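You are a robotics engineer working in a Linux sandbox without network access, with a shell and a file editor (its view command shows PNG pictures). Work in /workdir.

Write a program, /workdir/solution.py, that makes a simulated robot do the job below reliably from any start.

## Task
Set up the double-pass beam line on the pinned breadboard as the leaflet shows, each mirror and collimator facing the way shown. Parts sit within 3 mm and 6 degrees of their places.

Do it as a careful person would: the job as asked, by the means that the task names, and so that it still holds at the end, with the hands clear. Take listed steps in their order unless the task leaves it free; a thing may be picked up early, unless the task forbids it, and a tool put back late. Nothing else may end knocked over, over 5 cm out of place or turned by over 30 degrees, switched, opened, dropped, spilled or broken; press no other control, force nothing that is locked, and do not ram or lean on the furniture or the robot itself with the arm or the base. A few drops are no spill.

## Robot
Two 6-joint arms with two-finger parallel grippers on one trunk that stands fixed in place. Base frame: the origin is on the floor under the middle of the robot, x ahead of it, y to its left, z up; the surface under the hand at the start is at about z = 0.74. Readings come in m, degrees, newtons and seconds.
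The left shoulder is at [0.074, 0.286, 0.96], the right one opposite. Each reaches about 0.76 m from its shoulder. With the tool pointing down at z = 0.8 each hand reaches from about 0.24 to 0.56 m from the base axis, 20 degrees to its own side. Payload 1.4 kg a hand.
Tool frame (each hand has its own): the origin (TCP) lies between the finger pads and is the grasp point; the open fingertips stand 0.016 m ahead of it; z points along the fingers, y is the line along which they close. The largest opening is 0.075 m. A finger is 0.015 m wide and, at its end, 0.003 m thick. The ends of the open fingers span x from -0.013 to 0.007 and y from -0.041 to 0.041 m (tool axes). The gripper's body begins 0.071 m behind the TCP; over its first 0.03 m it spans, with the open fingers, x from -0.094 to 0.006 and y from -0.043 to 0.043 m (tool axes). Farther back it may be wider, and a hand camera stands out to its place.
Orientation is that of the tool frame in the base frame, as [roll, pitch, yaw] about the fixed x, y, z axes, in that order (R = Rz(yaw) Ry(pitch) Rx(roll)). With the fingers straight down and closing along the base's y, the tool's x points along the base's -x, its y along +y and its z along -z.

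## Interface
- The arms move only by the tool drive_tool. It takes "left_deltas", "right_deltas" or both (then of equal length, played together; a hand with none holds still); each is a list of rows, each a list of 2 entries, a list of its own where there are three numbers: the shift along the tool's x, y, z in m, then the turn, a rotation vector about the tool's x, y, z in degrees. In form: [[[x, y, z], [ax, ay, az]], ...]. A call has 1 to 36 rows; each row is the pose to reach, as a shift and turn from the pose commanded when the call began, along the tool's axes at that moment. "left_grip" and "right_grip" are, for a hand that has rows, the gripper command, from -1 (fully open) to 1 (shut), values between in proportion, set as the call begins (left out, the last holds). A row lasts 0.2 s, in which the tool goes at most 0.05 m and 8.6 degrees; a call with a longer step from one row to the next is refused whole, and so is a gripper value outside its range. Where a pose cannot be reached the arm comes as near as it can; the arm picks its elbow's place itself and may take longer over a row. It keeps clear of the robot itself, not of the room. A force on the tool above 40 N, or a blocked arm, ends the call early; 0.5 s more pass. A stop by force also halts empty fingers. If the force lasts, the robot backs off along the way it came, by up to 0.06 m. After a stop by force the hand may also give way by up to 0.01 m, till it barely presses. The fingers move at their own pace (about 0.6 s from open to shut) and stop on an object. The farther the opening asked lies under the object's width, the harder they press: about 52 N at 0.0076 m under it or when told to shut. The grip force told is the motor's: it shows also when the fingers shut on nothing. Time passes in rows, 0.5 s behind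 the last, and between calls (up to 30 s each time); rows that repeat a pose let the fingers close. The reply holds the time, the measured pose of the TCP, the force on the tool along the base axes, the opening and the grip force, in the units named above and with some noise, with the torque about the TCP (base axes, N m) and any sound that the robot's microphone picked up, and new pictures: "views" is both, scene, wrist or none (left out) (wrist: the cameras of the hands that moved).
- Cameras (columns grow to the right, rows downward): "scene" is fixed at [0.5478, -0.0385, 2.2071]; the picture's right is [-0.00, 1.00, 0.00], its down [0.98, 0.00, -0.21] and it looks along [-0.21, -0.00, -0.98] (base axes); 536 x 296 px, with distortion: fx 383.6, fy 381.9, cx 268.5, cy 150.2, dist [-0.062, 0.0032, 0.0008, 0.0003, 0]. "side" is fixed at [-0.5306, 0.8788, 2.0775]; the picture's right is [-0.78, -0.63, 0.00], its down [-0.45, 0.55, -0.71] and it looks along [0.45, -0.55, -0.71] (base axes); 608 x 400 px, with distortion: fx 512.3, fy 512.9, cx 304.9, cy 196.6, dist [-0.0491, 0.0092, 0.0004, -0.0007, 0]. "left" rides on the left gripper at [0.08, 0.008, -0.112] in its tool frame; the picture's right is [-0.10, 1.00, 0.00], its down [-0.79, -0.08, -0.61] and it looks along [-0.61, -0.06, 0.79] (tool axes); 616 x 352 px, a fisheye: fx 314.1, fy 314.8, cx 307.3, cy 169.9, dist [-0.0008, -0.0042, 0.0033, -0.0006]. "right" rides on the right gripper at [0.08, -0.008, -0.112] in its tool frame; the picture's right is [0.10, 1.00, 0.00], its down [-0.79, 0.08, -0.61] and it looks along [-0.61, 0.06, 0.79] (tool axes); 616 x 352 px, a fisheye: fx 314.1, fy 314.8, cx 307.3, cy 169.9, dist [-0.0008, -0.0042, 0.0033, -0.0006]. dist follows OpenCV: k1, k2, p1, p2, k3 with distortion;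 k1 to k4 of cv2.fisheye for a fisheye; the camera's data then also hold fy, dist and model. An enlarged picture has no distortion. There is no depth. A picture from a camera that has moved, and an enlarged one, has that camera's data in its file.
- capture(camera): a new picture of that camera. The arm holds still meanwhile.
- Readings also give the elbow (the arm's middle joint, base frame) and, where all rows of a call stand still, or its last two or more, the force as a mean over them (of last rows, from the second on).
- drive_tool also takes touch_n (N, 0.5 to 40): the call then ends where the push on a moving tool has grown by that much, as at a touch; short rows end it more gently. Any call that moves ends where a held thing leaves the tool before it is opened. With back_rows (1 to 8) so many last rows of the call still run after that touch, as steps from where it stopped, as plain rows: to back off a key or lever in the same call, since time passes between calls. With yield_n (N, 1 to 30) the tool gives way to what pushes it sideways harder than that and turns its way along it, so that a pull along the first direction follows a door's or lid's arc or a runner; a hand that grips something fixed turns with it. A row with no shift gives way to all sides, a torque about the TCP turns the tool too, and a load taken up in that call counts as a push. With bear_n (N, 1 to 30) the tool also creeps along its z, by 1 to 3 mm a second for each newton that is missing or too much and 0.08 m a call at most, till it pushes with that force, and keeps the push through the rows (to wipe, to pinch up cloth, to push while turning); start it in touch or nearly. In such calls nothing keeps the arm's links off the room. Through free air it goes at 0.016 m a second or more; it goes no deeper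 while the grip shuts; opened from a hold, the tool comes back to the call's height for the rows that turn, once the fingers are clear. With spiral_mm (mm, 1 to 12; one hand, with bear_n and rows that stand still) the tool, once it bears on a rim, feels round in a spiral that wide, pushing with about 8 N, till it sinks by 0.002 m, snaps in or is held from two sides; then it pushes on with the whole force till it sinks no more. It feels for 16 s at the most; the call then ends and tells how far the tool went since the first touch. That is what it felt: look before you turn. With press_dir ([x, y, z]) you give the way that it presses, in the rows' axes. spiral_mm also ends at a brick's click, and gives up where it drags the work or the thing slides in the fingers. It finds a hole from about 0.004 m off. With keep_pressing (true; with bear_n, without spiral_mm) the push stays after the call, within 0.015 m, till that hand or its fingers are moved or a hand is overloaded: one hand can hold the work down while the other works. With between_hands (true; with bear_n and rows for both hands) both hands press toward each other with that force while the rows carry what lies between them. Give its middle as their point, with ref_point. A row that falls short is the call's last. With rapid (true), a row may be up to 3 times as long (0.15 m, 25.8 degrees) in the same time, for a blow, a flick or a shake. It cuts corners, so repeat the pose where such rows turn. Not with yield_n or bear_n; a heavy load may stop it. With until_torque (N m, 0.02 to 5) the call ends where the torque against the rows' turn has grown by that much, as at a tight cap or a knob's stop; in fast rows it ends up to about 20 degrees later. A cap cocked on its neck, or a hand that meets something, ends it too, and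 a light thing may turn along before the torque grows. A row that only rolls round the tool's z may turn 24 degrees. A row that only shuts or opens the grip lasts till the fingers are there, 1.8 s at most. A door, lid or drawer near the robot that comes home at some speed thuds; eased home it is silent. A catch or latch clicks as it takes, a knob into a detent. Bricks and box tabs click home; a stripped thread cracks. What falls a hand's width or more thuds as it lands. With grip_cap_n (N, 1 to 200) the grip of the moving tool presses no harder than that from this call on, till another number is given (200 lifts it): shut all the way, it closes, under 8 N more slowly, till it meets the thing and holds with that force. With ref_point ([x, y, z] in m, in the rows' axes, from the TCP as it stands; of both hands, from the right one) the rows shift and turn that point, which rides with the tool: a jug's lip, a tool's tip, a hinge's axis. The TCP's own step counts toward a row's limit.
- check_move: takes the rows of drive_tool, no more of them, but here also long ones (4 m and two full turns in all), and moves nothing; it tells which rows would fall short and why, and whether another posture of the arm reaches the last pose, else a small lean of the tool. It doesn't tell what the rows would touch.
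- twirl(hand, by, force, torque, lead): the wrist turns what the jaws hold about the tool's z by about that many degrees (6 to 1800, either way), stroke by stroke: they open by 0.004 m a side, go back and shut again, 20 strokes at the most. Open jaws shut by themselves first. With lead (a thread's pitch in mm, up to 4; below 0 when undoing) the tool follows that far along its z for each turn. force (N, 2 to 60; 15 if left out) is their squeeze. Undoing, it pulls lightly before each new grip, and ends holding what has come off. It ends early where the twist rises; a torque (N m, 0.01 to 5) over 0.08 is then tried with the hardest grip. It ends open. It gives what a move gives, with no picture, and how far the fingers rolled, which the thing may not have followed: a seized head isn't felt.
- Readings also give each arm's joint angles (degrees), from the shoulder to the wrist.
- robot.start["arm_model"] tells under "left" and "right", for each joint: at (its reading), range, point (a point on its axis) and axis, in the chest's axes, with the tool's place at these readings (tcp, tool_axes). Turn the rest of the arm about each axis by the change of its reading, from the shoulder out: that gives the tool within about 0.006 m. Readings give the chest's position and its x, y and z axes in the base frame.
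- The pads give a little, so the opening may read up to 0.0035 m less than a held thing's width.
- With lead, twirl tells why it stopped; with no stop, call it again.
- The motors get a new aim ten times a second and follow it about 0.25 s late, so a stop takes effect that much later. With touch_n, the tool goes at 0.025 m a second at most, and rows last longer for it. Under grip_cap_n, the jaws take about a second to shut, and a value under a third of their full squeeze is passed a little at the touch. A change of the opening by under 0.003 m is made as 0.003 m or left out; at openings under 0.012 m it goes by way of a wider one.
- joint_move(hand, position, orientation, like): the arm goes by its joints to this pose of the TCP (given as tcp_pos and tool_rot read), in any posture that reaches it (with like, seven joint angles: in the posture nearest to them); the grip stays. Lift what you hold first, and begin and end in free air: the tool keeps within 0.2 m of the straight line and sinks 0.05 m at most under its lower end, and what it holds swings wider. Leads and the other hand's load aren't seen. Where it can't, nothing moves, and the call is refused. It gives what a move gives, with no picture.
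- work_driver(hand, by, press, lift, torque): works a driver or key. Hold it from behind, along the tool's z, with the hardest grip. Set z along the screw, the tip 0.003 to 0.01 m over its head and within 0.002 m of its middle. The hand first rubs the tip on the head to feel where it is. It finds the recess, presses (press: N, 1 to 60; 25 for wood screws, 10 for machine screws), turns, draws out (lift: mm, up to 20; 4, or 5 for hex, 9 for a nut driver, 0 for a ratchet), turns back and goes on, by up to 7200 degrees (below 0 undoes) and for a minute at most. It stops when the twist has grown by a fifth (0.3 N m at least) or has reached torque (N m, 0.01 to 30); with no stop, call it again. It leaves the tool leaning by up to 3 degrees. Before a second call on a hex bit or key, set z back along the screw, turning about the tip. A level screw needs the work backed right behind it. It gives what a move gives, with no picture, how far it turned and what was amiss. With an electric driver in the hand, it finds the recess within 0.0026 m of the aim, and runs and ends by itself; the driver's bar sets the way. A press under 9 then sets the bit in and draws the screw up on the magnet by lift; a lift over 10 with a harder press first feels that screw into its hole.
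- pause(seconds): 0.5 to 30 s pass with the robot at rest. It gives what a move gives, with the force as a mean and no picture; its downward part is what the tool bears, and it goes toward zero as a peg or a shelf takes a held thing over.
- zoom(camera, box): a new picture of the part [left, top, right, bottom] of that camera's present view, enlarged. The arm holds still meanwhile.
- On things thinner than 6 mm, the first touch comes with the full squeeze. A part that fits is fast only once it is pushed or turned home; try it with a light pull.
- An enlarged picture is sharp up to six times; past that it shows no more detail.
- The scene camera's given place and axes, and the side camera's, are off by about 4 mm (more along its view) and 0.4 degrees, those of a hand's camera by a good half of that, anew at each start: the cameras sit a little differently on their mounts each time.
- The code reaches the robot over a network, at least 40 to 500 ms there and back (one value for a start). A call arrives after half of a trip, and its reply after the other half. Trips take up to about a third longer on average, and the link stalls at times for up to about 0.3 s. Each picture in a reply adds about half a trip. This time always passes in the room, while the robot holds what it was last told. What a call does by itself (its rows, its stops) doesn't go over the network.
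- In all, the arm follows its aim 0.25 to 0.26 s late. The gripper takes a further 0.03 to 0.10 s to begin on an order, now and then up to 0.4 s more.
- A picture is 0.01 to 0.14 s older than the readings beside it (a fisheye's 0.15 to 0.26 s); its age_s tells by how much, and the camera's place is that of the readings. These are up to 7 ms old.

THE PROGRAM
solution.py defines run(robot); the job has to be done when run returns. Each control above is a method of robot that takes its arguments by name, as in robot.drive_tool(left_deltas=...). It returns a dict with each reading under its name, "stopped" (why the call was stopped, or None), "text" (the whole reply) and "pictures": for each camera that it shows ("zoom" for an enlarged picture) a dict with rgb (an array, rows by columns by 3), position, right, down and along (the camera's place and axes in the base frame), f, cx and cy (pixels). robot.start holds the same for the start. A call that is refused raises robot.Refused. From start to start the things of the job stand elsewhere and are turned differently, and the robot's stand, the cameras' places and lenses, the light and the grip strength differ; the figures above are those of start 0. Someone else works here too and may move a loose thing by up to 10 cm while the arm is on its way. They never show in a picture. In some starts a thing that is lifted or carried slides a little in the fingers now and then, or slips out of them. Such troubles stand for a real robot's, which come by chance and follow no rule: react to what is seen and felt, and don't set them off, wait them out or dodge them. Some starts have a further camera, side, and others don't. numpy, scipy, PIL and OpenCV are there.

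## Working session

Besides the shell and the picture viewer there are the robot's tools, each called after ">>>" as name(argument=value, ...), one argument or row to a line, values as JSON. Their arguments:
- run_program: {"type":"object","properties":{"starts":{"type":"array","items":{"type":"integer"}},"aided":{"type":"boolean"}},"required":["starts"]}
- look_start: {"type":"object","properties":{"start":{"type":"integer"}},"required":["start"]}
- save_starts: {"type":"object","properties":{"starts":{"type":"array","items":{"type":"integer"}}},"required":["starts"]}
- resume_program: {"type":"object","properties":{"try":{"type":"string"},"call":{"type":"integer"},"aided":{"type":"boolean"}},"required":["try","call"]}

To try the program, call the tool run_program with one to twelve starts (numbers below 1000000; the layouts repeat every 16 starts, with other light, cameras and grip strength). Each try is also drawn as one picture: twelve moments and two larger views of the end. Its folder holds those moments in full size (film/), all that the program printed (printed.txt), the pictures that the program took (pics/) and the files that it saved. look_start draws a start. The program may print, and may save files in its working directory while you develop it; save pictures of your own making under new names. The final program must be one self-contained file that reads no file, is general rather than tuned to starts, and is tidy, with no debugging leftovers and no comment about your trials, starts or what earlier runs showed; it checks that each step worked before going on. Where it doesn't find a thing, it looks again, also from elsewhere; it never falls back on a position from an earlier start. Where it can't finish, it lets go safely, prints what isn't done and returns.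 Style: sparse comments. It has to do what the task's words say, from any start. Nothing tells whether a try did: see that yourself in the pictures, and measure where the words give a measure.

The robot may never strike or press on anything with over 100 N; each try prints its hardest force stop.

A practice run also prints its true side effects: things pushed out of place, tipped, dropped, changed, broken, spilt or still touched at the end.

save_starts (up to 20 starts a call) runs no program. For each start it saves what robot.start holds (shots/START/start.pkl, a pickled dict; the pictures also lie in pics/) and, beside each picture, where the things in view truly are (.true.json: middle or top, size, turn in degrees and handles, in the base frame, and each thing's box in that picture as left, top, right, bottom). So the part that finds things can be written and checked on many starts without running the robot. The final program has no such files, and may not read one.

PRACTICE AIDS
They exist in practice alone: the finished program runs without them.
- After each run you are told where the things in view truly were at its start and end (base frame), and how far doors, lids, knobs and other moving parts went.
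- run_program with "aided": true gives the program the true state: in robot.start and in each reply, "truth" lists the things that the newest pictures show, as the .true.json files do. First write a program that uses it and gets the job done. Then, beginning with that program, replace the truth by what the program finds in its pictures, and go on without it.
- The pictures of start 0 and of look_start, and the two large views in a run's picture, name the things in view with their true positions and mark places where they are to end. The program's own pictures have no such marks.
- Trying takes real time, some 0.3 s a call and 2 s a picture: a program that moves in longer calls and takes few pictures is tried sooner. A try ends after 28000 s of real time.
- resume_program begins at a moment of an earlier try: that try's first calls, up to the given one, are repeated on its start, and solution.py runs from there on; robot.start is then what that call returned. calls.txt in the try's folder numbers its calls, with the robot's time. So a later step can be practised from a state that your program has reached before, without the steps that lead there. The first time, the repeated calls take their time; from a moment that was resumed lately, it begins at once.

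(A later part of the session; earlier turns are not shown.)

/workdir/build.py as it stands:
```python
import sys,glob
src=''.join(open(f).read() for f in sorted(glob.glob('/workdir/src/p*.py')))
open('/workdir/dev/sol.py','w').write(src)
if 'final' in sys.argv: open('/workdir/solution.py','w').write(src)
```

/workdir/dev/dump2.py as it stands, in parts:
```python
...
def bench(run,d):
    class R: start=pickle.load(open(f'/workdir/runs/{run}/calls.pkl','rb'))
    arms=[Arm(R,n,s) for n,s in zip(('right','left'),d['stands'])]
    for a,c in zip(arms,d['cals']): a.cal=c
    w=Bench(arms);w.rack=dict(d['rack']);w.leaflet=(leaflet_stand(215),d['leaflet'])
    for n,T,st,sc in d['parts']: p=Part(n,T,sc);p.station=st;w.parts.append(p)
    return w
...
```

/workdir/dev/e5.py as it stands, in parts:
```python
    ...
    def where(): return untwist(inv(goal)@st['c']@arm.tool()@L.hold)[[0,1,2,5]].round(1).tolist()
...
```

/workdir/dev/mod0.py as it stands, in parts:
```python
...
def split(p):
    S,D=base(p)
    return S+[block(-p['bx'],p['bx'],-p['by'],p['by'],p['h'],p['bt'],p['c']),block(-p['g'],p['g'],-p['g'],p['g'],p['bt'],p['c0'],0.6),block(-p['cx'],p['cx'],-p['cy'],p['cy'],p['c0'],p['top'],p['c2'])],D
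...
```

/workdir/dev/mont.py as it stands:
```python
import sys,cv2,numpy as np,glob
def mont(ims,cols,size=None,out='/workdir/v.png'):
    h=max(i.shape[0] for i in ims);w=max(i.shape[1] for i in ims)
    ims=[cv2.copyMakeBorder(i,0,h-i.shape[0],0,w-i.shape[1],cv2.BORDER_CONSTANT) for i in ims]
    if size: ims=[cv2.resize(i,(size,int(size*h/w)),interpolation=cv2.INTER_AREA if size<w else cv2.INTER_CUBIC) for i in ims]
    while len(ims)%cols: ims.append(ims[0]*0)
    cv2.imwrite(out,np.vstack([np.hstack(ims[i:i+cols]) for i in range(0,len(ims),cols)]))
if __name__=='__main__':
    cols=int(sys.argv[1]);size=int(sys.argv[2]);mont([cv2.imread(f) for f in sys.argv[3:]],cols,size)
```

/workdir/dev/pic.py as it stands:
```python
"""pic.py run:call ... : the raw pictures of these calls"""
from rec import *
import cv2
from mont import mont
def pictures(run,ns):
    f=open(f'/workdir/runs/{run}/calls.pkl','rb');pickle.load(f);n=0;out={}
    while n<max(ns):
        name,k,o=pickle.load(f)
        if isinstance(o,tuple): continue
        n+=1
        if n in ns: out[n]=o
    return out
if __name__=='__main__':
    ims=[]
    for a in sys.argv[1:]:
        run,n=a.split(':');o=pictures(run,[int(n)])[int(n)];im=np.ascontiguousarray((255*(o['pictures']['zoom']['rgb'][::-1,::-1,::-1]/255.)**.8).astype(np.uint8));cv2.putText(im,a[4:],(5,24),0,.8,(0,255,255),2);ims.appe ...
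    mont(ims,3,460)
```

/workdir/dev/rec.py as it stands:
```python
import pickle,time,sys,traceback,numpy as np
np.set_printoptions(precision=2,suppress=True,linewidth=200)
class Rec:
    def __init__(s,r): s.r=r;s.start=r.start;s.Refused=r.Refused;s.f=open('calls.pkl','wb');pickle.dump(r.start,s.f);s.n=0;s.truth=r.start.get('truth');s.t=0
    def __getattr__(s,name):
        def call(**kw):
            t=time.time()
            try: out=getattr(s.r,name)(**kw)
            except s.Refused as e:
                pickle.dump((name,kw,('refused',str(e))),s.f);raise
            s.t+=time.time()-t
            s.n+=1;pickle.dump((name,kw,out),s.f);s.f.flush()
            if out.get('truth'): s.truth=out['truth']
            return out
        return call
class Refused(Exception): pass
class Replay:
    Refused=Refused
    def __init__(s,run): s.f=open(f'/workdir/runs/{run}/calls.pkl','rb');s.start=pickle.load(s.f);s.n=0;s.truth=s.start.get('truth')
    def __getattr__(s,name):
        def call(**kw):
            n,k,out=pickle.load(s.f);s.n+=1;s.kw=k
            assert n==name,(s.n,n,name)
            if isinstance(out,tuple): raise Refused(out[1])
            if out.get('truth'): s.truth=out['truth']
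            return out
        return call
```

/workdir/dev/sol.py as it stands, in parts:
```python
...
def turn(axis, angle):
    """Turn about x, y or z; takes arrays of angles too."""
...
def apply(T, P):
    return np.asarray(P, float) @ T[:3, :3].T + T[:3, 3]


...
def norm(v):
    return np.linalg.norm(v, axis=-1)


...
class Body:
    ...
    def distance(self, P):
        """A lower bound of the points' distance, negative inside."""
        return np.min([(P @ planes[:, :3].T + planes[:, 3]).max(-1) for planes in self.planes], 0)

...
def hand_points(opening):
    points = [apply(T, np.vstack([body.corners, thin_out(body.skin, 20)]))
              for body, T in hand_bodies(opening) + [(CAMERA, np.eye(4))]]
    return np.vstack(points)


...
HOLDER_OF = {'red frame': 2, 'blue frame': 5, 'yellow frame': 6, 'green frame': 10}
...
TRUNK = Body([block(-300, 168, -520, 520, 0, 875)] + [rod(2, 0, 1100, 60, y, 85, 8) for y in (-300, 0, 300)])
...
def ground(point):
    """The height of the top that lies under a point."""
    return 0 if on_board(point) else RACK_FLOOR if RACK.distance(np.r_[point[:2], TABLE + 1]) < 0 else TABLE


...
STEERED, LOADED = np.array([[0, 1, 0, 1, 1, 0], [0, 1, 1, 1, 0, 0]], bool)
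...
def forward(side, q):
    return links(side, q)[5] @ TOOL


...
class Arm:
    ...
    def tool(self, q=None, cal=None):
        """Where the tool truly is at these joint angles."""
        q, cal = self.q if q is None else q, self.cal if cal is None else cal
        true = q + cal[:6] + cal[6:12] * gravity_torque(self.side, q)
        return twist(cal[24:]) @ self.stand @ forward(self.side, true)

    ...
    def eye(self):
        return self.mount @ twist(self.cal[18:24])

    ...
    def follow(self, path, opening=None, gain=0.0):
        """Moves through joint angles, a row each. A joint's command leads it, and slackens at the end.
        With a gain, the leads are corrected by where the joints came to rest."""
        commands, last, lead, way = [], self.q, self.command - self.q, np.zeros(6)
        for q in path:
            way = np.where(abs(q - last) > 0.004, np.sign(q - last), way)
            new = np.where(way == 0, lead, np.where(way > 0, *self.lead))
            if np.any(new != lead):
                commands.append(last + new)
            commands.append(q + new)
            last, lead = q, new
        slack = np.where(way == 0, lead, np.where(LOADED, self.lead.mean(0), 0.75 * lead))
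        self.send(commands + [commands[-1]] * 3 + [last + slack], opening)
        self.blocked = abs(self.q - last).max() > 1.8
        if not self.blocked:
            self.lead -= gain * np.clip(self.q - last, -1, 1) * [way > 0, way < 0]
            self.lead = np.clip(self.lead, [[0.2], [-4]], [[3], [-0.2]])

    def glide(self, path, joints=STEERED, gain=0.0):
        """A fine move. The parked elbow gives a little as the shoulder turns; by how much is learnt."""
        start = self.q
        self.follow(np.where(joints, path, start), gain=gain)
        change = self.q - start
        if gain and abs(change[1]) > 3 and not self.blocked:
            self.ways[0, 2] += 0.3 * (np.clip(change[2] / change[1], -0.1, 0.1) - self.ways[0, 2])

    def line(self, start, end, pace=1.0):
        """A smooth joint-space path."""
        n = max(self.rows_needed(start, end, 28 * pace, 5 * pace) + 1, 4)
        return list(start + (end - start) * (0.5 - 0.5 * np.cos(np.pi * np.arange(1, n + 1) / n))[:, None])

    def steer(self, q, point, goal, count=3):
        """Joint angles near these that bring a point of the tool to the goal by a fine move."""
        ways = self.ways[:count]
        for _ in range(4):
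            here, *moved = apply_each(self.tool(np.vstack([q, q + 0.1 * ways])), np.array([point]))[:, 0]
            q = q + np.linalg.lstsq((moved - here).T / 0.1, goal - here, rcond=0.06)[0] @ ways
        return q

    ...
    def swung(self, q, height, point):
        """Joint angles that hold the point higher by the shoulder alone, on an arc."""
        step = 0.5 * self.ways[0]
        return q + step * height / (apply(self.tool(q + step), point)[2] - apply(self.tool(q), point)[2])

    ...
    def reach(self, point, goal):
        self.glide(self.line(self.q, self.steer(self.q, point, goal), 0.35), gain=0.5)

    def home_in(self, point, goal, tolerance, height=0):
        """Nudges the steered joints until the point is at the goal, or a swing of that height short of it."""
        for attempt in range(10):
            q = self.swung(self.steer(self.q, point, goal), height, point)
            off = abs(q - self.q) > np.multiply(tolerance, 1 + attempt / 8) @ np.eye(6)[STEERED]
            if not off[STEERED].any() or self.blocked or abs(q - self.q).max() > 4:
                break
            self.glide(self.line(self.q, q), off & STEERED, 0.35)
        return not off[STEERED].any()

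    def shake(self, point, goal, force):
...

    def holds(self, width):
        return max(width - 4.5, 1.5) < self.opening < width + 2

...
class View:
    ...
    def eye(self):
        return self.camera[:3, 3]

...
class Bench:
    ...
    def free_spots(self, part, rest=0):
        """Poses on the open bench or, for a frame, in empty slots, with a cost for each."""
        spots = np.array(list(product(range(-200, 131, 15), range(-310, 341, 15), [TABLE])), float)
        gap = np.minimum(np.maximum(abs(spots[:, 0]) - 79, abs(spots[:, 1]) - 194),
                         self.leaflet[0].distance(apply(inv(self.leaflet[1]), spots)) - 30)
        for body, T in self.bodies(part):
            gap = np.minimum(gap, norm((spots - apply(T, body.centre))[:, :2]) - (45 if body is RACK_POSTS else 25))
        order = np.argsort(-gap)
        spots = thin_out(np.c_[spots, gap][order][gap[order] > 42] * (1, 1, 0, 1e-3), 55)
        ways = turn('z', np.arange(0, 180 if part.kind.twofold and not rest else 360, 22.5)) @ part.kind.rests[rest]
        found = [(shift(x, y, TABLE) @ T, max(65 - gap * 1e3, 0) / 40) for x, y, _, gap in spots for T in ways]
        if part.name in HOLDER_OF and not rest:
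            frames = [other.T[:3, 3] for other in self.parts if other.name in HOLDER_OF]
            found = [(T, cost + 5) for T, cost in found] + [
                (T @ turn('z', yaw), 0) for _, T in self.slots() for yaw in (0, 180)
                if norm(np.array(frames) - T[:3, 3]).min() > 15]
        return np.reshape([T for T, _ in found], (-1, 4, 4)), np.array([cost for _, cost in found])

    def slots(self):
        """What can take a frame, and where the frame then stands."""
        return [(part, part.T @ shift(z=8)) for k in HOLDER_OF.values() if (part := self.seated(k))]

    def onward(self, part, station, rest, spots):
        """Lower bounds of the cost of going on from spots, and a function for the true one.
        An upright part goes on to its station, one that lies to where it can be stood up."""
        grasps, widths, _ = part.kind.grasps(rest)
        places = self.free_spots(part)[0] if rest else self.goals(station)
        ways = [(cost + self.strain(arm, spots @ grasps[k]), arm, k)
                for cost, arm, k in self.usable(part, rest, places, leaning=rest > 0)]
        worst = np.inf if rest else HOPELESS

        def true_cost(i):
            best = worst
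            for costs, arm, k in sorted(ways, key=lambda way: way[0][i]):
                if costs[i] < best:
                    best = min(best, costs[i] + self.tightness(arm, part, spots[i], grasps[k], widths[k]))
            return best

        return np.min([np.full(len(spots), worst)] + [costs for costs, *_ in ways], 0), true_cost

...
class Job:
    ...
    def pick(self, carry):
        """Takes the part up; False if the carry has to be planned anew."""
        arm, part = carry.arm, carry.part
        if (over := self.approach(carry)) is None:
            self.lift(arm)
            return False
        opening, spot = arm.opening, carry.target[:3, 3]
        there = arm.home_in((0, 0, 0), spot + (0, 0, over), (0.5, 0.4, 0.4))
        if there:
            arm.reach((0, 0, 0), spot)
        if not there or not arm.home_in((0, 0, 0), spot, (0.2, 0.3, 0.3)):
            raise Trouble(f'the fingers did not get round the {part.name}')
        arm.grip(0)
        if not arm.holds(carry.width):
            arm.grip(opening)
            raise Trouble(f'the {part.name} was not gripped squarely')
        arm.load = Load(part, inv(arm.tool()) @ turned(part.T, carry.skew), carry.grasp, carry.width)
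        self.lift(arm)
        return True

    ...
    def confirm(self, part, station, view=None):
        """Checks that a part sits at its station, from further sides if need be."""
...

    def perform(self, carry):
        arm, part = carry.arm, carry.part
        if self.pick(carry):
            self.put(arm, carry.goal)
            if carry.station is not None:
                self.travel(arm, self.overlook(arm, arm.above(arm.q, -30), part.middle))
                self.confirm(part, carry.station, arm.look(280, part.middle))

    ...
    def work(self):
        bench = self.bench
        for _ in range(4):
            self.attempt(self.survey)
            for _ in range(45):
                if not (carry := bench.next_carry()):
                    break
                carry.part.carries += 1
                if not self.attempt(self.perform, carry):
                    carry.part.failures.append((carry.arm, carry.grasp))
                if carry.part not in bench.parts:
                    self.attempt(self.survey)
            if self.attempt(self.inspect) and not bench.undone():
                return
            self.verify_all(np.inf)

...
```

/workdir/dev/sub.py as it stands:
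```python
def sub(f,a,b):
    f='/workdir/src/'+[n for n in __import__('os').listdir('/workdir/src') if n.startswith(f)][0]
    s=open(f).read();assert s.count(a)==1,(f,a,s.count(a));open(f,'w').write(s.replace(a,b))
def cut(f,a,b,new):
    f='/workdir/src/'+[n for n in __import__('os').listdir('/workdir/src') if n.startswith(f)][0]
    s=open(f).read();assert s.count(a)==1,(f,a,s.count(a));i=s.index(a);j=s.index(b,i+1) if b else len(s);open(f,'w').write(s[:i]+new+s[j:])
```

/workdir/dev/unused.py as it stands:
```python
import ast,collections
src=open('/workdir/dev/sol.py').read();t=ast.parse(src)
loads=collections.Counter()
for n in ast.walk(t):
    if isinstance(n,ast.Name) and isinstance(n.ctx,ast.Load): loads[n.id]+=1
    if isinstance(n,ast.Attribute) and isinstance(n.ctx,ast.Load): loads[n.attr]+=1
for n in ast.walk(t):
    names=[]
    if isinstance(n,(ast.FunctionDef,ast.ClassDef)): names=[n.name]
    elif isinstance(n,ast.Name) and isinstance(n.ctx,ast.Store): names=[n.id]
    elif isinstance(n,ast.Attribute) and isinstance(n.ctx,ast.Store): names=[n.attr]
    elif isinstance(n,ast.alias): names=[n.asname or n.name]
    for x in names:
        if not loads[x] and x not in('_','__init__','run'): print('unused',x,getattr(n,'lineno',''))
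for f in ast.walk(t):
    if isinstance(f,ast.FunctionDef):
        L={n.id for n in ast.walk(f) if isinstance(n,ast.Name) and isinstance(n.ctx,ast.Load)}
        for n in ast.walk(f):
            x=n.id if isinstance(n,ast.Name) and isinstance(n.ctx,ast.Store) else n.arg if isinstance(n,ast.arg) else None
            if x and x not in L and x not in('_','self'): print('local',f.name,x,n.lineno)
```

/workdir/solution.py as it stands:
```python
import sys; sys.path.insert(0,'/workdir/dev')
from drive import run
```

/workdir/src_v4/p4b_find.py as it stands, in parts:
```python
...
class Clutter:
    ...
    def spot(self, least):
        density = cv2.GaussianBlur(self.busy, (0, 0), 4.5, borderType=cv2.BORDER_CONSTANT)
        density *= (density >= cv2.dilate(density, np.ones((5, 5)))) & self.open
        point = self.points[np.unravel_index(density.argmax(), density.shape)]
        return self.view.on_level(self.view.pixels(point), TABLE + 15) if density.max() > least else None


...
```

```bash
cd /workdir && sed -n '665,708p;739,843p' runs/030_start101/log.txt | grep -v ' board\| load' | cut -c1-150; sed -n '920,966p' runs/030_start101/log.txt | cut -c1-150
```

```text
== CARRY ('blue fra>14 r c0.5 tilt25/25 w6 room105/31', 'rest', 0, 0, [-9.0, -265.0])
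[996 1975s]  sight blue frame 0.48 [ 1.07  3.5   0.07  0.32 -0.03 -2.35] z -6.0
[998 1978s]  reach mm [-0.96 -0.17 -1.71] give 0.035
[999 1979s]  sight blue frame 0.50 [-0.1   1.96  0.09  0.   -0.09  0.22] z -5.9
[1000 1980s]  home_in True 1 nudges [-0.1  -0.12 -0.41]
[1001 1981s]  reach mm [0.39 0.44 0.01] give 0.032
[1001 1981s]  home_in True 0 nudges [-0.01  0.1   0.16]
[1002 1982s]  grip 0 -> 5.0
[1007 1992s]  reach mm [-0.82 -0.7   0.69] give 0.048
[1008 1993s]  off goal [-0.57 -0.08 33.9   0.57  0.23  0.15] corr [-0.28  0.44  1.04]
[1011 1999s]  home_in True 3 nudges [0.32 0.02 0.19]
[1012 2000s]  off goal [-1.35  3.13 34.62  1.08  0.29 -0.06] corr [-0.14 -0.07  0.79]
[1015 2006s]  home_in True 3 nudges [0.29 0.07 0.02]
[1016 2007s]  off goal [-1.51  2.64 35.25  1.01  0.28 -0.01] corr [0.2  0.13 1.13]
[1018 2015s]  shake [ 3.62  4.91 -2.78]
[1020 2017s]  off goal [-4.64  3.54 31.22  0.86  0.5   0.1 ] corr [ 0.31 -0.49  1.31]
[1020 2017s]  PRESS False
[1023 2024s]  reach mm [-1.87 -1.82 -1.54] give 0.062
[1024 2025s]  off goal [ 1.48 -0.57 30.09  0.21 -0.43 -0.22] corr [ 0.   -0.21  0.86]
[1027 2031s]  home_in True 3 nudges [-0.08 -0.05 -0.04]
[1028 2032s]  off goal [-0.57  0.79 31.41  0.45  0.19 -0.05] corr [ 0.24 -0.04  0.75]
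[1030 2041s]  shake [-3.73 -0.57 -1.01]
[1032 2044s]  off goal [ 1.1  -4.68  0.86 -2.14 -0.64  0.65] corr [-0.14  0.25  0.93]
[1032 2044s]  PRESS True
[1033 2045s]  grip 18 -> 18.1
[1036 2048s]  sight blue frame 0.90 [ 1.59 -1.89  0.18  0.02  0.1  -1.65] z 8.2
[1036 2048s]  JUDGE blue frame 14 14 True
[1036 2048s] 
== CARRY ('yellow f>15 r c0.5 tilt20/20 w6 room55/26', 'rest', 0, 0, [-185.0, -205.0])
[1117 2129s]  sight yellow frame 0.87 [ 2.26 -1.69 -0.1  -0.09  0.5  -0.17] z -12.1
[1119 2133s]  reach mm [-2.11 -0.47 -2.08] give 0.033
[1120 2133s]  sight yellow frame 0.93 [ 1.58 -6.25 -4.15  0.02 -0.02 -0.61] z -16.3
[1123 2138s]  reach mm [-0.26  0.33 -0.79] give 0.032
[1124 2138s]  sight yellow frame 0.94 [ 0.    0.31 -0.49 -0.04  0.15  0.11] z -16.7
[1124 2138s]  home_in True 0 nudges [-0.18 -0.09 -0.01]
[1125 2140s]  reach mm [-0.33 -0.46  0.3 ] give 0.029
[1125 2140s]  home_in True 0 nudges [ 0.06 -0.14 -0.13]
[1126 2142s]  grip 0 -> 5.0
[1131 2156s]  reach mm [2.44 0.69 3.82] give 0.014
[1132 2157s]  off goal [ 1.28 -2.86 35.31 -1.09 -0.49 -0.11] corr [-0.93 -0.12 -0.21]
[1135 2165s]  home_in True 3 nudges [ 0.43 -0.05 -0.16]
[1136 2166s]  off goal [ 0.64 -2.19 35.76 -0.93 -0.5  -0.18] corr [-1.12  0.23 -0.43]
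[1138 2178s]  shake [ 0.37  0.5  -2.09]
[1139 2185s]  shake [ 0.23  0.81 16.72]
[1140 2192s]  shake [ 0.78  0.55 16.59]
[1142 2194s]  off goal [ 0.23 -1.61 23.37  0.42 -0.5   0.87] corr [-1.51  0.21  0.32]
[1142 2194s]  PRESS False
[1145 2202s]  reach mm [-1.93  0.29 -1.79] give 0.037
[1146 2203s]  off goal [ 1.13  0.99 29.44 -0.64 -0.03  0.37] corr [-0.34  0.62  0.36]
[1148 2209s]  home_in True 2 nudges [0.06 0.04 0.15]
[1149 2210s]  off goal [ 0.73 -1.36 32.53 -1.12  0.19  0.26] corr [-0.5   0.12  0.33]
[1151 2221s]  shake [-0.7   1.07 -2.23]
[1152 2227s]  shake [-0.11  0.76 17.77]
[1154 2230s]  off goal [ 0.57 -0.18 23.4   0.32  0.77  1.08] corr [-1.05 -0.96  0.81]
[1154 2230s]  PRESS False
[1157 2238s]  reach mm [-2.85 -1.15 -3.14] give 0.031
[1158 2239s]  off goal [-0.88  3.87 27.62 -0.02  0.2   0.18] corr [-0.56 -0.24  0.6 ]
[1161 2246s]  home_in True 3 nudges [-0.17 -0.06 -0.19]
[1162 2248s]  off goal [-0.2   0.37 29.99 -0.68  0.03  0.14] corr [-0.54  0.03  0.37]
[1164 2258s]  shake [-0.23 -0.51 -2.94]
[1165 2264s]  shake [ 0.32  0.06 17.58]
[1166 2271s]  shake [ 1.13  0.2  17.35]
[1168 2274s]  off goal [-0.06 -0.29 23.12  0.36 -0.09  1.17] corr [-1.1   0.56  0.89]
[1168 2274s]  PRESS False
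[1171 2283s]  reach mm [1.8  1.12 2.04] give 0.052
[1172 2284s]  off goal [ 1.54 -4.19 32.23 -1.17 -0.4   0.33] corr [ 0.34 -0.04  0.  ]
[1177 2296s]  home_in True 5 nudges [0.06 0.14 0.16]
[1178 2297s]  off goal [ 1.93 -2.08 32.82 -0.98 -0.09  0.27] corr [-0.79  0.42  0.07]
[1181 2304s]  home_in True 3 nudges [ 0.02 -0.08  0.15]
[1182 2305s]  off goal [ 1.39 -1.91 32.26 -0.98  0.18  0.19] corr [-0.91  0.83  0.25]
[1184 2316s]  shake [-1.16  0.44 -2.19]
[1185 2322s]  shake [-0.61  1.93 17.98]
[1187 2325s]  off goal [-0.12 -1.37 23.12  0.27  1.1   0.91] corr [-1.4  -0.06  0.49]
[1187 2325s]  PRESS False
[1190 2333s]  reach mm [3.45 0.58 6.46] give 0.057
[1191 2334s]  off goal [ 0.34 -1.8  36.67 -1.74 -0.38  0.12] corr [-0.7  -0.03 -0.13]
[1198 2350s]  home_in True 7 nudges [ 0.12 -0.19 -0.01]
[1199 2352s]  off goal [ 0.77  1.31 33.47 -0.72 -0.7   0.18] corr [-0.63  0.33  0.33]
[1201 2364s]  shake [-0.45 -0.01 -1.99]
[1203 2366s]  off goal [-0.34  1.88 23.18  0.41 -0.39  0.36] corr [-1.2  -0.36  0.29]
[1203 2366s]  PRESS False
[1206 2375s]  reach mm [0.98 0.55 2.07] give 0.046
[1207 2376s]  off goal [ 1.11 -2.82 32.65 -0.9  -0.17  0.2 ] corr [-1.24  0.35  0.23]
[1208 2379s]  home_in True 1 nudges [ 0.16  0.07 -0.14]
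[1209 2380s]  off goal [ 0.46 -4.99 33.05 -1.38  0.04  0.13] corr [-0.79  0.41 -0.23]
[1211 2391s]  shake [  0.07   0.31 -18.1 ]
[1212 2399s]  shake [ 1.19  1.8  -6.27]
[1214 2401s]  off goal [ 0.33 -4.24 -2.89  0.9   0.86  0.41] corr [-0.79 -0.63  0.6 ]
[1214 2401s]  PRESS True
[1215 2403s]  grip 18 -> 18.0
[1218 2407s]  sight yellow frame 0.87 [ 0.28  0.3  -0.08  0.01  0.06  0.71] z 7.9
[1218 2407s]  JUDGE yellow frame 15 15 True
[1218 2407s] 
[1360 2710s]  board ('0.81 n280', [-0.44, 0.23, 0.01, 0.05, -0.28, 0.03], [0.15, 0.17, 0.22, 0.16, 0.13, 0.09])
[1360 2710s]  sight shutter 0.80 [ 0.08 -0.42  0.33  0.02 -0.16  0.23] z 0.3
[1360 2710s]  JUDGE shutter 11 11 True
[1360 2710s]  sight output collimator 0.76 [ 0.06 -1.1  -0.44  0.07  0.27 -0.04] z -0.4
[1360 2710s] INSPECTED undone ['holder', 'green frame']
[1405 2753s]  identify [ -42. -315.] ['green frame', 'holder'] None
[1407 2768s]  identify [ 43. -42.] ['green frame', 'holder'] ('holder', array([ 45., -51.,  -0.]), 0, 0.7)
[1409 2774s]  sight holder 0.75 [ 0.51 -0.04  0.12  0.27 -0.29  0.12] z 0.1
[1409 2774s]  VERIFY holder True
[1411 2780s]  identify [ 96. -63.] ['green frame'] ('green frame', array([ 82., -52.,  28.]), 1, 0.61)
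[1413 2784s]  sight green frame 0.24 [  0.29 -10.31  46.31 177.21   0.26   0.98] z 8.2
[1413 2784s] !! verify: the green frame is not where it was seen
[1416 2791s]  identify [ -42. -315.] ['green frame'] None
[1418 2799s]  identify [ 43. -42.] ['green frame'] None
[1420 2805s]  identify [ 96. -63.] ['green frame'] None
[1422 2812s]  identify [ -42. -315.] ['green frame'] None
[1424 2819s]  identify [ 43. -42.] ['green frame'] None
[1426 2825s]  identify [  47. -236.] ['green frame'] None
[1428 2831s]  identify [ 104. -170.] ['green frame'] None
[1430 2838s]  identify [  95. -236.] ['green frame'] None
[1432 2844s]  identify [ 113. -105.] ['green frame'] None
[1435 2859s]  identify [-39. 154.] ['green frame'] None
[1438 2873s]  identify [ -66. -239.] ['green frame'] None
[1441 2886s]  identify [ 14. 383.] ['green frame'] None
[1444 2901s]  identify [115. -72.] ['green frame'] None
[1446 2908s]  identify [130.  44.] ['green frame'] None
[1448 2916s]  identify [ -42. -315.] ['green frame'] None
[1450 2923s]  identify [ 43. -42.] ['green frame'] None
[1452 2930s]  identify [ 104. -170.] ['green frame'] None
[1454 2936s]  identify [  95. -236.] ['green frame'] None
[1456 2943s]  identify [ 113. -105.] ['green frame'] None
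[1458 2948s]  identify [115. -72.] ['green frame'] None
[1460 2954s]  identify [ -66. -239.] ['green frame'] None
[1462 2960s]  identify [ -24. -233.] ['green frame'] None
[1465 2973s]  identify [-39. 106.] ['green frame'] None
[1467 2979s]  identify [133.  62.] ['green frame'] None
[1472 2995s]  identify [127.  20.] ['green frame'] None
[1476 3010s]  identify [  8. 383.] ['green frame'] None
[1480 3023s]  identify [124. -13.] ['green frame'] None
[1482 3030s]  identify [  47. -236.] ['green frame'] None
[1486 3044s]  identify [142. 115.] ['green frame'] None
[1490 3058s]  identify [ -81. -307.] ['green frame'] None
[1493 3070s]  identify [ 83. 380.] ['green frame'] None
[1495 3077s]  identify [-39. 154.] ['green frame'] None
[1495 3077s] survey missing ['green frame'] [('holder', 45, -51, 113, 0.75)]
[1495 3082s] 
== CARRY ('holder>None r c2.0 tilt20/20 w14 room19/54 skew-30', 'rest', 0, 0, [45.0, -51.0])
```

```bash
cd /workdir/dev && cat > t75.py <<'E'
from rec import *
from sol import *
run=sys.argv[1];ns=set(eval(sys.argv[2]))
f=open(f'/workdir/runs/{run}/calls.pkl','rb');pickle.load(f);n=0
while n<max(ns):
    name,kw,out=pickle.load(f)
    if isinstance(out,tuple): continue
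    n+=1
    if n in ns and name!='zoom':
        s='left' if 'left_deltas' in kw or kw.get('hand')=='left' else 'right'
        t=out['text'];extra=[l for l in t.split('\n') if not l.startswith(('left_','right_','clock','chest'))]
        q=np.delete(out[s+'_joint angles'],2);T=forward(1 if s=='left' else -1,q)
        print(n,name[:5],s,q,out[s+'_tcp_pos'],out[s+'_contact_force'],'trunk %.0f'%TRUNK.distance(apply(T,hand_points(round(out[s+'_width']*1000)))).min(),extra)
E
python3 t75.py 030_start107 "[*range(1318,1327),*range(1336,1345),*range(1494,1507),*range(1355,1372)]" | cut -c1-260
```

```text
1318 drive right [ 26.6   9.7 129.   70.3  84.3 -95.8] [0.2123, -0.2538, 0.8605] [-0.6, -1.4, 1.7] trunk 9 ["right joints allow a turn about the tool's z of: [230.0, -20.0]"]
1319 joint right [ 26.7   9.7 129.   70.3  84.3 -95.8] [0.2123, -0.2537, 0.8605] [-1.2, -2.4, 0.4] trunk 9 []
1321 drive right [ 26.8   6.8 129.2  39.3  83.8 -95.2] [0.3292, -0.1923, 0.8447] [1.2, -0.2, 0.2] trunk 62 ["right joints allow a turn about the tool's z of: [220.0, -20.0]"]
1322 drive right [ 26.9  13.7 129.1  36.2  84.7 -95.2] [0.3284, -0.1955, 0.8143] [2.2, -0.8, -0.7] trunk 65 ["right joints allow a turn about the tool's z of: [220.0, -20.0]"]
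1324 drive right [ 26.9  13.7 129.1  35.9  84.7 -95.2] [0.3297, -0.195, 0.8144] [1.1, 0.8, -1.1] trunk 65 ["right joints allow a turn about the tool's z of: [220.0, -20.0]"]
1325 drive right [ 27.1  25.4 128.9  28.3  84.9 -95. ] [0.328, -0.1953, 0.7601] [-1.0, -1.4, 2.9] trunk 68 ["right joints allow a turn about the tool's z of: [220.0, -20.0]"]
1326 drive right [ 27.   25.5 128.9  28.2  85.  -94.9] [0.3284, -0.1958, 0.7601] [-1.7, 0.3, 4.7] trunk 68 ["right joints allow a turn about the tool's z of: [220.0, -20.0]"]
1336 drive right [ 27.1   7.8 128.8  40.2  84.8 -94.3] [0.3265, -0.1962, 0.8421] [-2.4, -0.9, 2.2] trunk 61 ["right joints allow a turn about the tool's z of: [220.0, -20.0]"]
1337 drive right [ 19.6   6.4 126.5  49.6  98.8  69.6] [0.2843, -0.2039, 0.8557] [6.2, 3.7, -0.4] trunk 68 ["right joints allow a turn about the tool's z of: [40.0, -200.0]"]
1338 drive right [ 18.8   6.8 127.3  49.6  99.2  76.8] [0.2846, -0.2068, 0.8508] [-2.9, 0.7, 2.1] trunk 66 ["right joints allow a turn about the tool's z of: [40.0, -210.0]"]
1339 joint right [ 18.8   7.  127.3  49.6  99.2  76.8] [0.2846, -0.2069, 0.8499] [-3.8, -0.6, 2.0] trunk 66 []
1341 drive right [ 19.2  10.  127.5  35.   99.2  76.4] [0.3353, -0.1874, 0.8354] [3.9, 0.9, -3.3] trunk 72 ["right joints allow a turn about the tool's z of: [40.0, -210.0]"]
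1342 drive right [ 19.3  16.2 127.4  31.7  98.7  76.4] [0.3346, -0.1861, 0.807] [5.7, 2.0, -3.5] trunk 76 ["right joints allow a turn about the tool's z of: [40.0, -210.0]"]
1344 drive right [ 19.3   7.5 127.6  35.9  98.8  76.4] [0.336, -0.1857, 0.8472] [-1.8, -0.9, 2.3] trunk 77 ["right joints allow a turn about the tool's z of: [40.0, -210.0]"]
1355 joint left [60.3 51.9 59.1 49.9 87.8  1.8] [0.3083, -0.1515, 0.8501] [-2.9, 6.5, -1.4] trunk 63 []
1357 drive left [60.4 53.3 58.4 40.9 89.3  1.4] [0.3307, -0.1824, 0.8492] [3.0, -4.0, 1.6] trunk 66 ["left joints allow a turn about the tool's z of: [120.0, -120.0]"]
1358 drive left [60.5 56.5 58.3 38.6 89.6  1.4] [0.3319, -0.1846, 0.8224] [-4.2, 8.6, -1.3] trunk 68 ["left joints allow a turn about the tool's z of: [120.0, -120.0]"]
1360 drive left [60.5 56.5 58.4 39.1 89.6  1.4] [0.3309, -0.1824, 0.8218] [3.7, -4.0, -0.5] trunk 67 ["left joints allow a turn about the tool's z of: [120.0, -120.0]"]
1361 drive left [60.6 63.1 58.4 33.8 89.6  1.5] [0.3315, -0.1858, 0.766] [-3.7, 7.1, 0.1] trunk 68 ["left joints allow a turn about the tool's z of: [120.0, -120.0]"]
1362 drive left [60.6 63.1 58.4 33.8 89.7  1.5] [0.3318, -0.1855, 0.766] [-0.8, 1.8, 0.7] trunk 68 ["left joints allow a turn about the tool's z of: [120.0, -120.0]"]
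1363 drive left [60.6 63.1 58.4 33.8 89.8  1.5] [0.3319, -0.1855, 0.766] [-0.7, 1.3, 1.0] trunk 69 ["left joints allow a turn about the tool's z of: [120.0, -120.0]"]
1364 drive left [60.5 63.2 58.3 33.9 89.8  1.5] [0.3323, -0.185, 0.766] [-4.0, 8.1, 1.2] trunk 69 ["left joints allow a turn about the tool's z of: [120.0, -120.0]"]
1365 drive left [60.6 63.2 58.2 33.9 89.8  1.5] [0.3318, -0.1855, 0.7659] [-0.6, 2.1, 0.9] trunk 69 ["left joints allow a turn about the tool's z of: [120.0, -120.0]"]
1366 drive left [60.6 63.2 58.2 33.9 89.9  1.5] [0.3318, -0.1855, 0.7659] [-0.3, 0.7, 1.6] trunk 69 ["left joints allow a turn about the tool's z of: [120.0, -120.0]"]
1367 drive left [60.6 63.2 58.1 34.  89.9  1.5] [0.3322, -0.1853, 0.7657] [-1.7, 4.0, 2.0] trunk 69 ["left joints allow a turn about the tool's z of: [120.0, -120.0]"]
1368 drive left [60.7 63.5 57.5 34.5 90.   1.5] [0.3318, -0.1857, 0.7657] [1.2, 0.1, 3.5] trunk 68 ["left joints allow a turn about the tool's z of: [120.0, -120.0]"]
1369 drive left [60.6 63.6 57.4 34.6 90.1  1.5] [0.3323, -0.1854, 0.7655] [-3.8, 7.1, 2.5] trunk 69 ["left joints allow a turn about the tool's z of: [120.0, -120.0]"]
1370 drive left [60.7 63.6 57.5 34.5 90.1  1.5] [0.3319, -0.1857, 0.7654] [-2.5, 5.2, 4.1] trunk 68 ["left joints allow a turn about the tool's z of: [120.0, -120.0]"]
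1371 drive left [60.7 63.6 57.4 34.6 90.2  1.5] [0.3322, -0.1855, 0.7659] [-1.0, 3.0, 1.2] trunk 69 ["left joints allow a turn about the tool's z of: [120.0, -120.0]"]
1494 drive right [ 17.9   1.1 135.   33.5  88.1 -10.9] [0.2879, -0.229, 0.8446] [-2.6, -2.2, 0.9] trunk 31 ["right joints allow a turn about the tool's z of: [140.0, -110.0]"]
1495 joint right [ 18.    1.3 135.   33.6  88.1 -10.9] [0.287, -0.2293, 0.8436] [-1.7, -1.8, -0.3] trunk 31 []
1497 drive right [ 18.    3.6 135.   30.5  88.3 -10.8] [0.2954, -0.2269, 0.8347] [3.4, 0.3, -3.4] trunk 38 ["right joints allow a turn about the tool's z of: [140.0, -110.0]"]
1498 drive right [ 18.1  10.1 134.9  26.7  87.9 -10.5] [0.2967, -0.2244, 0.8097] [2.1, -1.8, -5.2] trunk 30 ["right joints allow a turn about the tool's z of: [140.0, -110.0]"]
1500 drive right [ 18.1   1.3 135.   31.   87.8 -10.5] [0.2976, -0.2237, 0.8446] [-2.8, -2.4, 2.1] trunk 37 ["right joints allow a turn about the tool's z of: [140.0, -110.0]"]
1501 drive right [ 20.   19.8 117.3  50.7  91.4  -8.5] [0.2931, -0.2264, 0.8374] [2.3, -0.3, -2.6] trunk 78 ["right joints allow a turn about the tool's z of: [130.0, -110.0]"]
1502 joint right [ 20.   19.8 117.3  50.7  91.4  -8.5] [0.2932, -0.2263, 0.8375] [1.4, -1.2, -3.6] trunk 78 []
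1504 drive right [ 19.5  17.9 117.   50.8  90.9  -9. ] [0.2986, -0.2254, 0.846] [-0.2, 1.5, 2.0] trunk 78 ["right joints allow a turn about the tool's z of: [130.0, -110.0]"]
1505 drive right [ 19.6  25.6 117.   45.6  91.2  -9. ] [0.302, -0.2247, 0.8082] [4.4, 2.0, -2.4] trunk 60 ["right joints allow a turn about the tool's z of: [130.0, -110.0]"]
```

```bash
cd /workdir/dev && sed -n '886,922p' ../runs/030_start101/log.txt | grep -v ' board' | cut -c1-130; python3 pic.py 030_start101:1036 030_start101:1218 030_start101:1407 030_start101:1409 030_start101:1012 030_start101:1032
```

```text
[1342 2672s]  sight input collimator 0.73 [ 0.19 -0.35  0.14  0.02 -0.15 -0.44] z 0.1
[1342 2673s]  JUDGE input collimator 0 0 True
[1342 2673s]  sight isolator 0.67 [ 0.39 -0.36  0.15  0.04 -0.06 -1.23] z 0.2
[1342 2673s]  sight holder 0.62 [ 0.36  0.77  0.43 -0.04 -0.01 -0.13] z 0.4
[1342 2673s]  sight splitter 0.71 [ 0.27 -0.23 -0.24  0.07  0.04 -0.26] z -0.2
[1342 2673s]  sight red frame 0.87 [-0.05  0.58 -0.16 -0.02  0.   -0.23] z 7.8
[1346 2684s]  sight modulator 0.74 [ 0.05  0.97  0.37  0.01  0.04 -0.37] z 0.4
[1346 2684s]  JUDGE modulator 4 4 True
[1346 2684s]  sight holder 0.24 [ 1.04  0.36 -0.15  0.02 -0.02 -0.02] z -0.2
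[1346 2684s]  sight holder 0.60 [ 0.16 -0.51 -0.    0.02 -0.02  0.33] z -0.0
[1346 2684s]  sight iris 0.73 [-0.46 -0.98  0.48  0.05 -0.11  0.07] z 0.5
[1346 2684s]  sight blue frame 0.62 [ 1.75 -1.32 -0.24  0.    0.02 -1.86] z 7.8
[1346 2685s]  sight yellow frame 0.85 [-0.09  0.27 -0.17  0.01  0.03  0.35] z 7.8
[1348 2689s]  sight holder 0.27 [-0.15  0.58 -0.    0.01  0.   -1.63] z -0.0
[1348 2689s]  JUDGE holder 5 5 False
[1350 2693s]  sight holder 0.36 [-0.31  0.69 -0.42  1.14 -1.47  0.15] z -0.4
[1350 2693s]  JUDGE holder 5 5 False
[1352 2696s]  sight holder 0.25 [ 1.06 -0.4  -1.28  0.86 -0.89  0.02] z -1.3
[1352 2696s]  JUDGE holder 5 5 False
[1354 2700s]  sight holder 0.28 [ 0.13  0.51  0.    0.    0.02 -3.07] z 0.0
[1354 2700s]  JUDGE holder 5 5 False
[1354 2700s]  sight holder 0.66 [-0.4   0.1   0.49 -0.15  0.1  -0.3 ] z 0.5
[1356 2704s]  sight end mirror 0.63 [ 0.04 -1.08  0.4   0.13  0.16 -0.24] z 0.4
[1356 2704s]  JUDGE end mirror 8 8 True
[1358 2707s]  sight folding mirror 0.61 [ 0.23 -0.45  0.03  0.04  0.02 -0.14] z 0.0
[1358 2707s]  JUDGE folding mirror 9 9 True
[1360 2710s]  sight shutter 0.80 [ 0.08 -0.42  0.33  0.02 -0.16  0.23] z 0.3
[1360 2710s]  JUDGE shutter 11 11 True
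```

View /workdir/v.png

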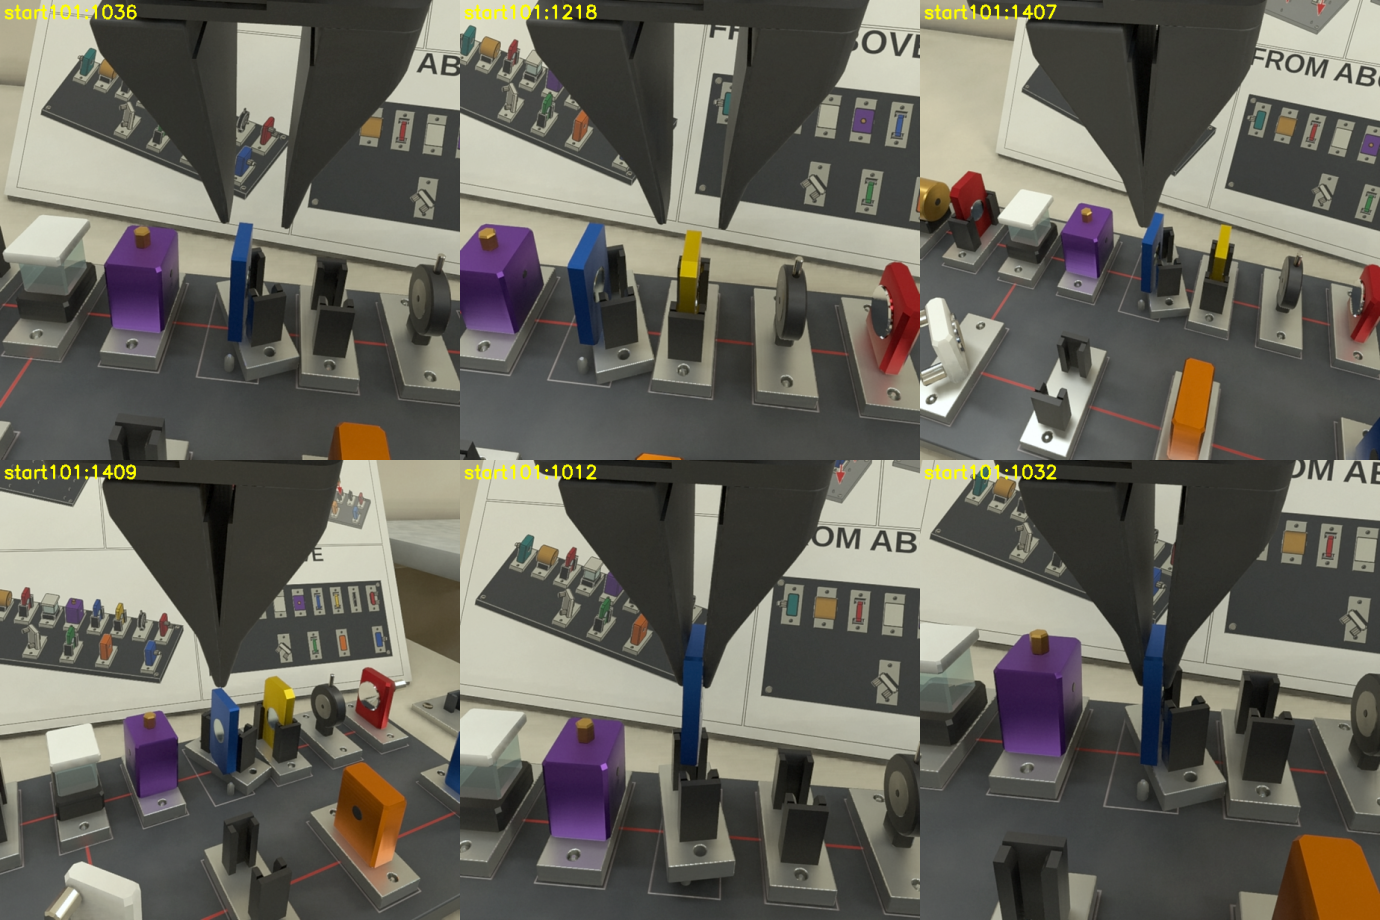

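```bash
cd /workdir/dev && cat > e91.py <<'E'
from sub import *
sub('p3','''        self.blocked = abs(self.q - last).max() > 1.8
''','''        self.blocked = np.where(way == 0, abs(last - self.q), way * (last - self.q)).max() > 1.8
''')
sub('p3','''        for attempt in range(10):
            q = self.swung(self.steer(self.q, point, goal), height, point)
            off = abs(q - self.q) > np.multiply(tolerance, 1 + attempt / 8) @ np.eye(6)[STEERED]
            if not off[STEERED].any() or self.blocked or abs(q - self.q).max() > 4:
                break
            self.glide(self.line(self.q, q), off & STEERED, 0.35)
        return not off[STEERED].any()
''','''        lead = self.lead.copy()
        for attempt in range(10):
            q = self.swung(self.steer(self.q, point, goal), height, point)
            off = STEERED & (abs(q - self.q) > np.multiply(tolerance, 1 + attempt / 8) @ np.eye(6)[STEERED])
            if not off.any():
                return True
            if self.blocked or abs(q - self.q).max() > 4:
                break
            self.glide(self.line(self.q, q), off, 0.35)
        self.lead = lead
        return False
''')
sub('p7','''        if there:
            arm.reach((0, 0, 0), spot)
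        if not there or not arm.home_in((0, 0, 0), spot, (0.2, 0.3, 0.3)):
''','''        if there:
            arm.reach((0, 0, 0), spot)
            there = arm.home_in((0, 0, 0), spot, (0.2, 0.3, 0.3)) or arm.landed(spot)
        if not there:
''')
sub('p3','''    def holds(self, width):
''','''    def landed(self, spot):
        """Whether the fingertips have met the bench just short of a spot."""
        T = self.tool()
        return norm(T[:3, 3] - spot) < 6 and apply(T, hand_points(round(self.opening)))[:, 2].min() < ground(spot) + 5

    def holds(self, width):
''')
sub('p5','''            frames = [other.T[:3, 3] for other in self.parts if other.name in HOLDER_OF]
            found = [(T, cost + 5) for T, cost in found] + [
                (T @ turn('z', yaw), 0) for _, T in self.slots() for yaw in (0, 180)
                if norm(np.array(frames) - T[:3, 3]).min() > 15]
''','''            found = [(T, cost + 5) for T, cost in found]
            found += [(T @ turn('z', yaw), 0) for _, T in self.empty_slots() for yaw in (0, 180)]
''')
sub('p5','''    def onward(self''','''    def empty_slots(self):
        frames = [part.T[:3, 3] for part in self.parts if part.name in HOLDER_OF]
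        return [(holder, T) for holder, T in self.slots() if all(norm(frame - T[:3, 3]) > 15 for frame in frames)]

    def onward(self''')
sub('p7','''    def perform(self, carry):
''','''    def confirm_emptied(self, *places):
        """A frame that comes out of a holder may have pulled it off its pins."""
        for holder, slot in self.bench.empty_slots():
            if any(norm(T[:3, 3] - slot[:3, 3]) < 10 for T in places):
                self.confirm(holder, holder.station)

    def perform(self, carry):
''')
sub('p7','''                carry.part.carries += 1
''','''                known, source = set(bench.parts), carry.part.T
                carry.part.carries += 1
''')
sub('p7','''                if carry.part not in bench.parts:
''','''                if carry.part.name in HOLDER_OF:
                    self.attempt(self.confirm_emptied, source, carry.goal)
                if known - set(bench.parts):
''')
E
python3 e91.py && python3 ../build.py && awk 'length>120' sol.py; python3 unused.py; grep -n "def attempt" -A10 sol.py | tail -12
```

```text
--
1918:    def attempt(self, step, *arguments):
1919-        """Takes a step and tells whether it went through; if not, the hand is brought back to a safe state."""
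1920-        for tries in range(5):
1921-            try:
1922-                self.recover(self.active) if tries else step(*arguments)
1923-                return not tries
1924-            except Trouble as trouble:
1925-                print(trouble)
1926-        raise Trouble(f'the {self.active.name} arm cannot get clear')
1927-
1928-    def sight_seat(self, view, part, station):
```

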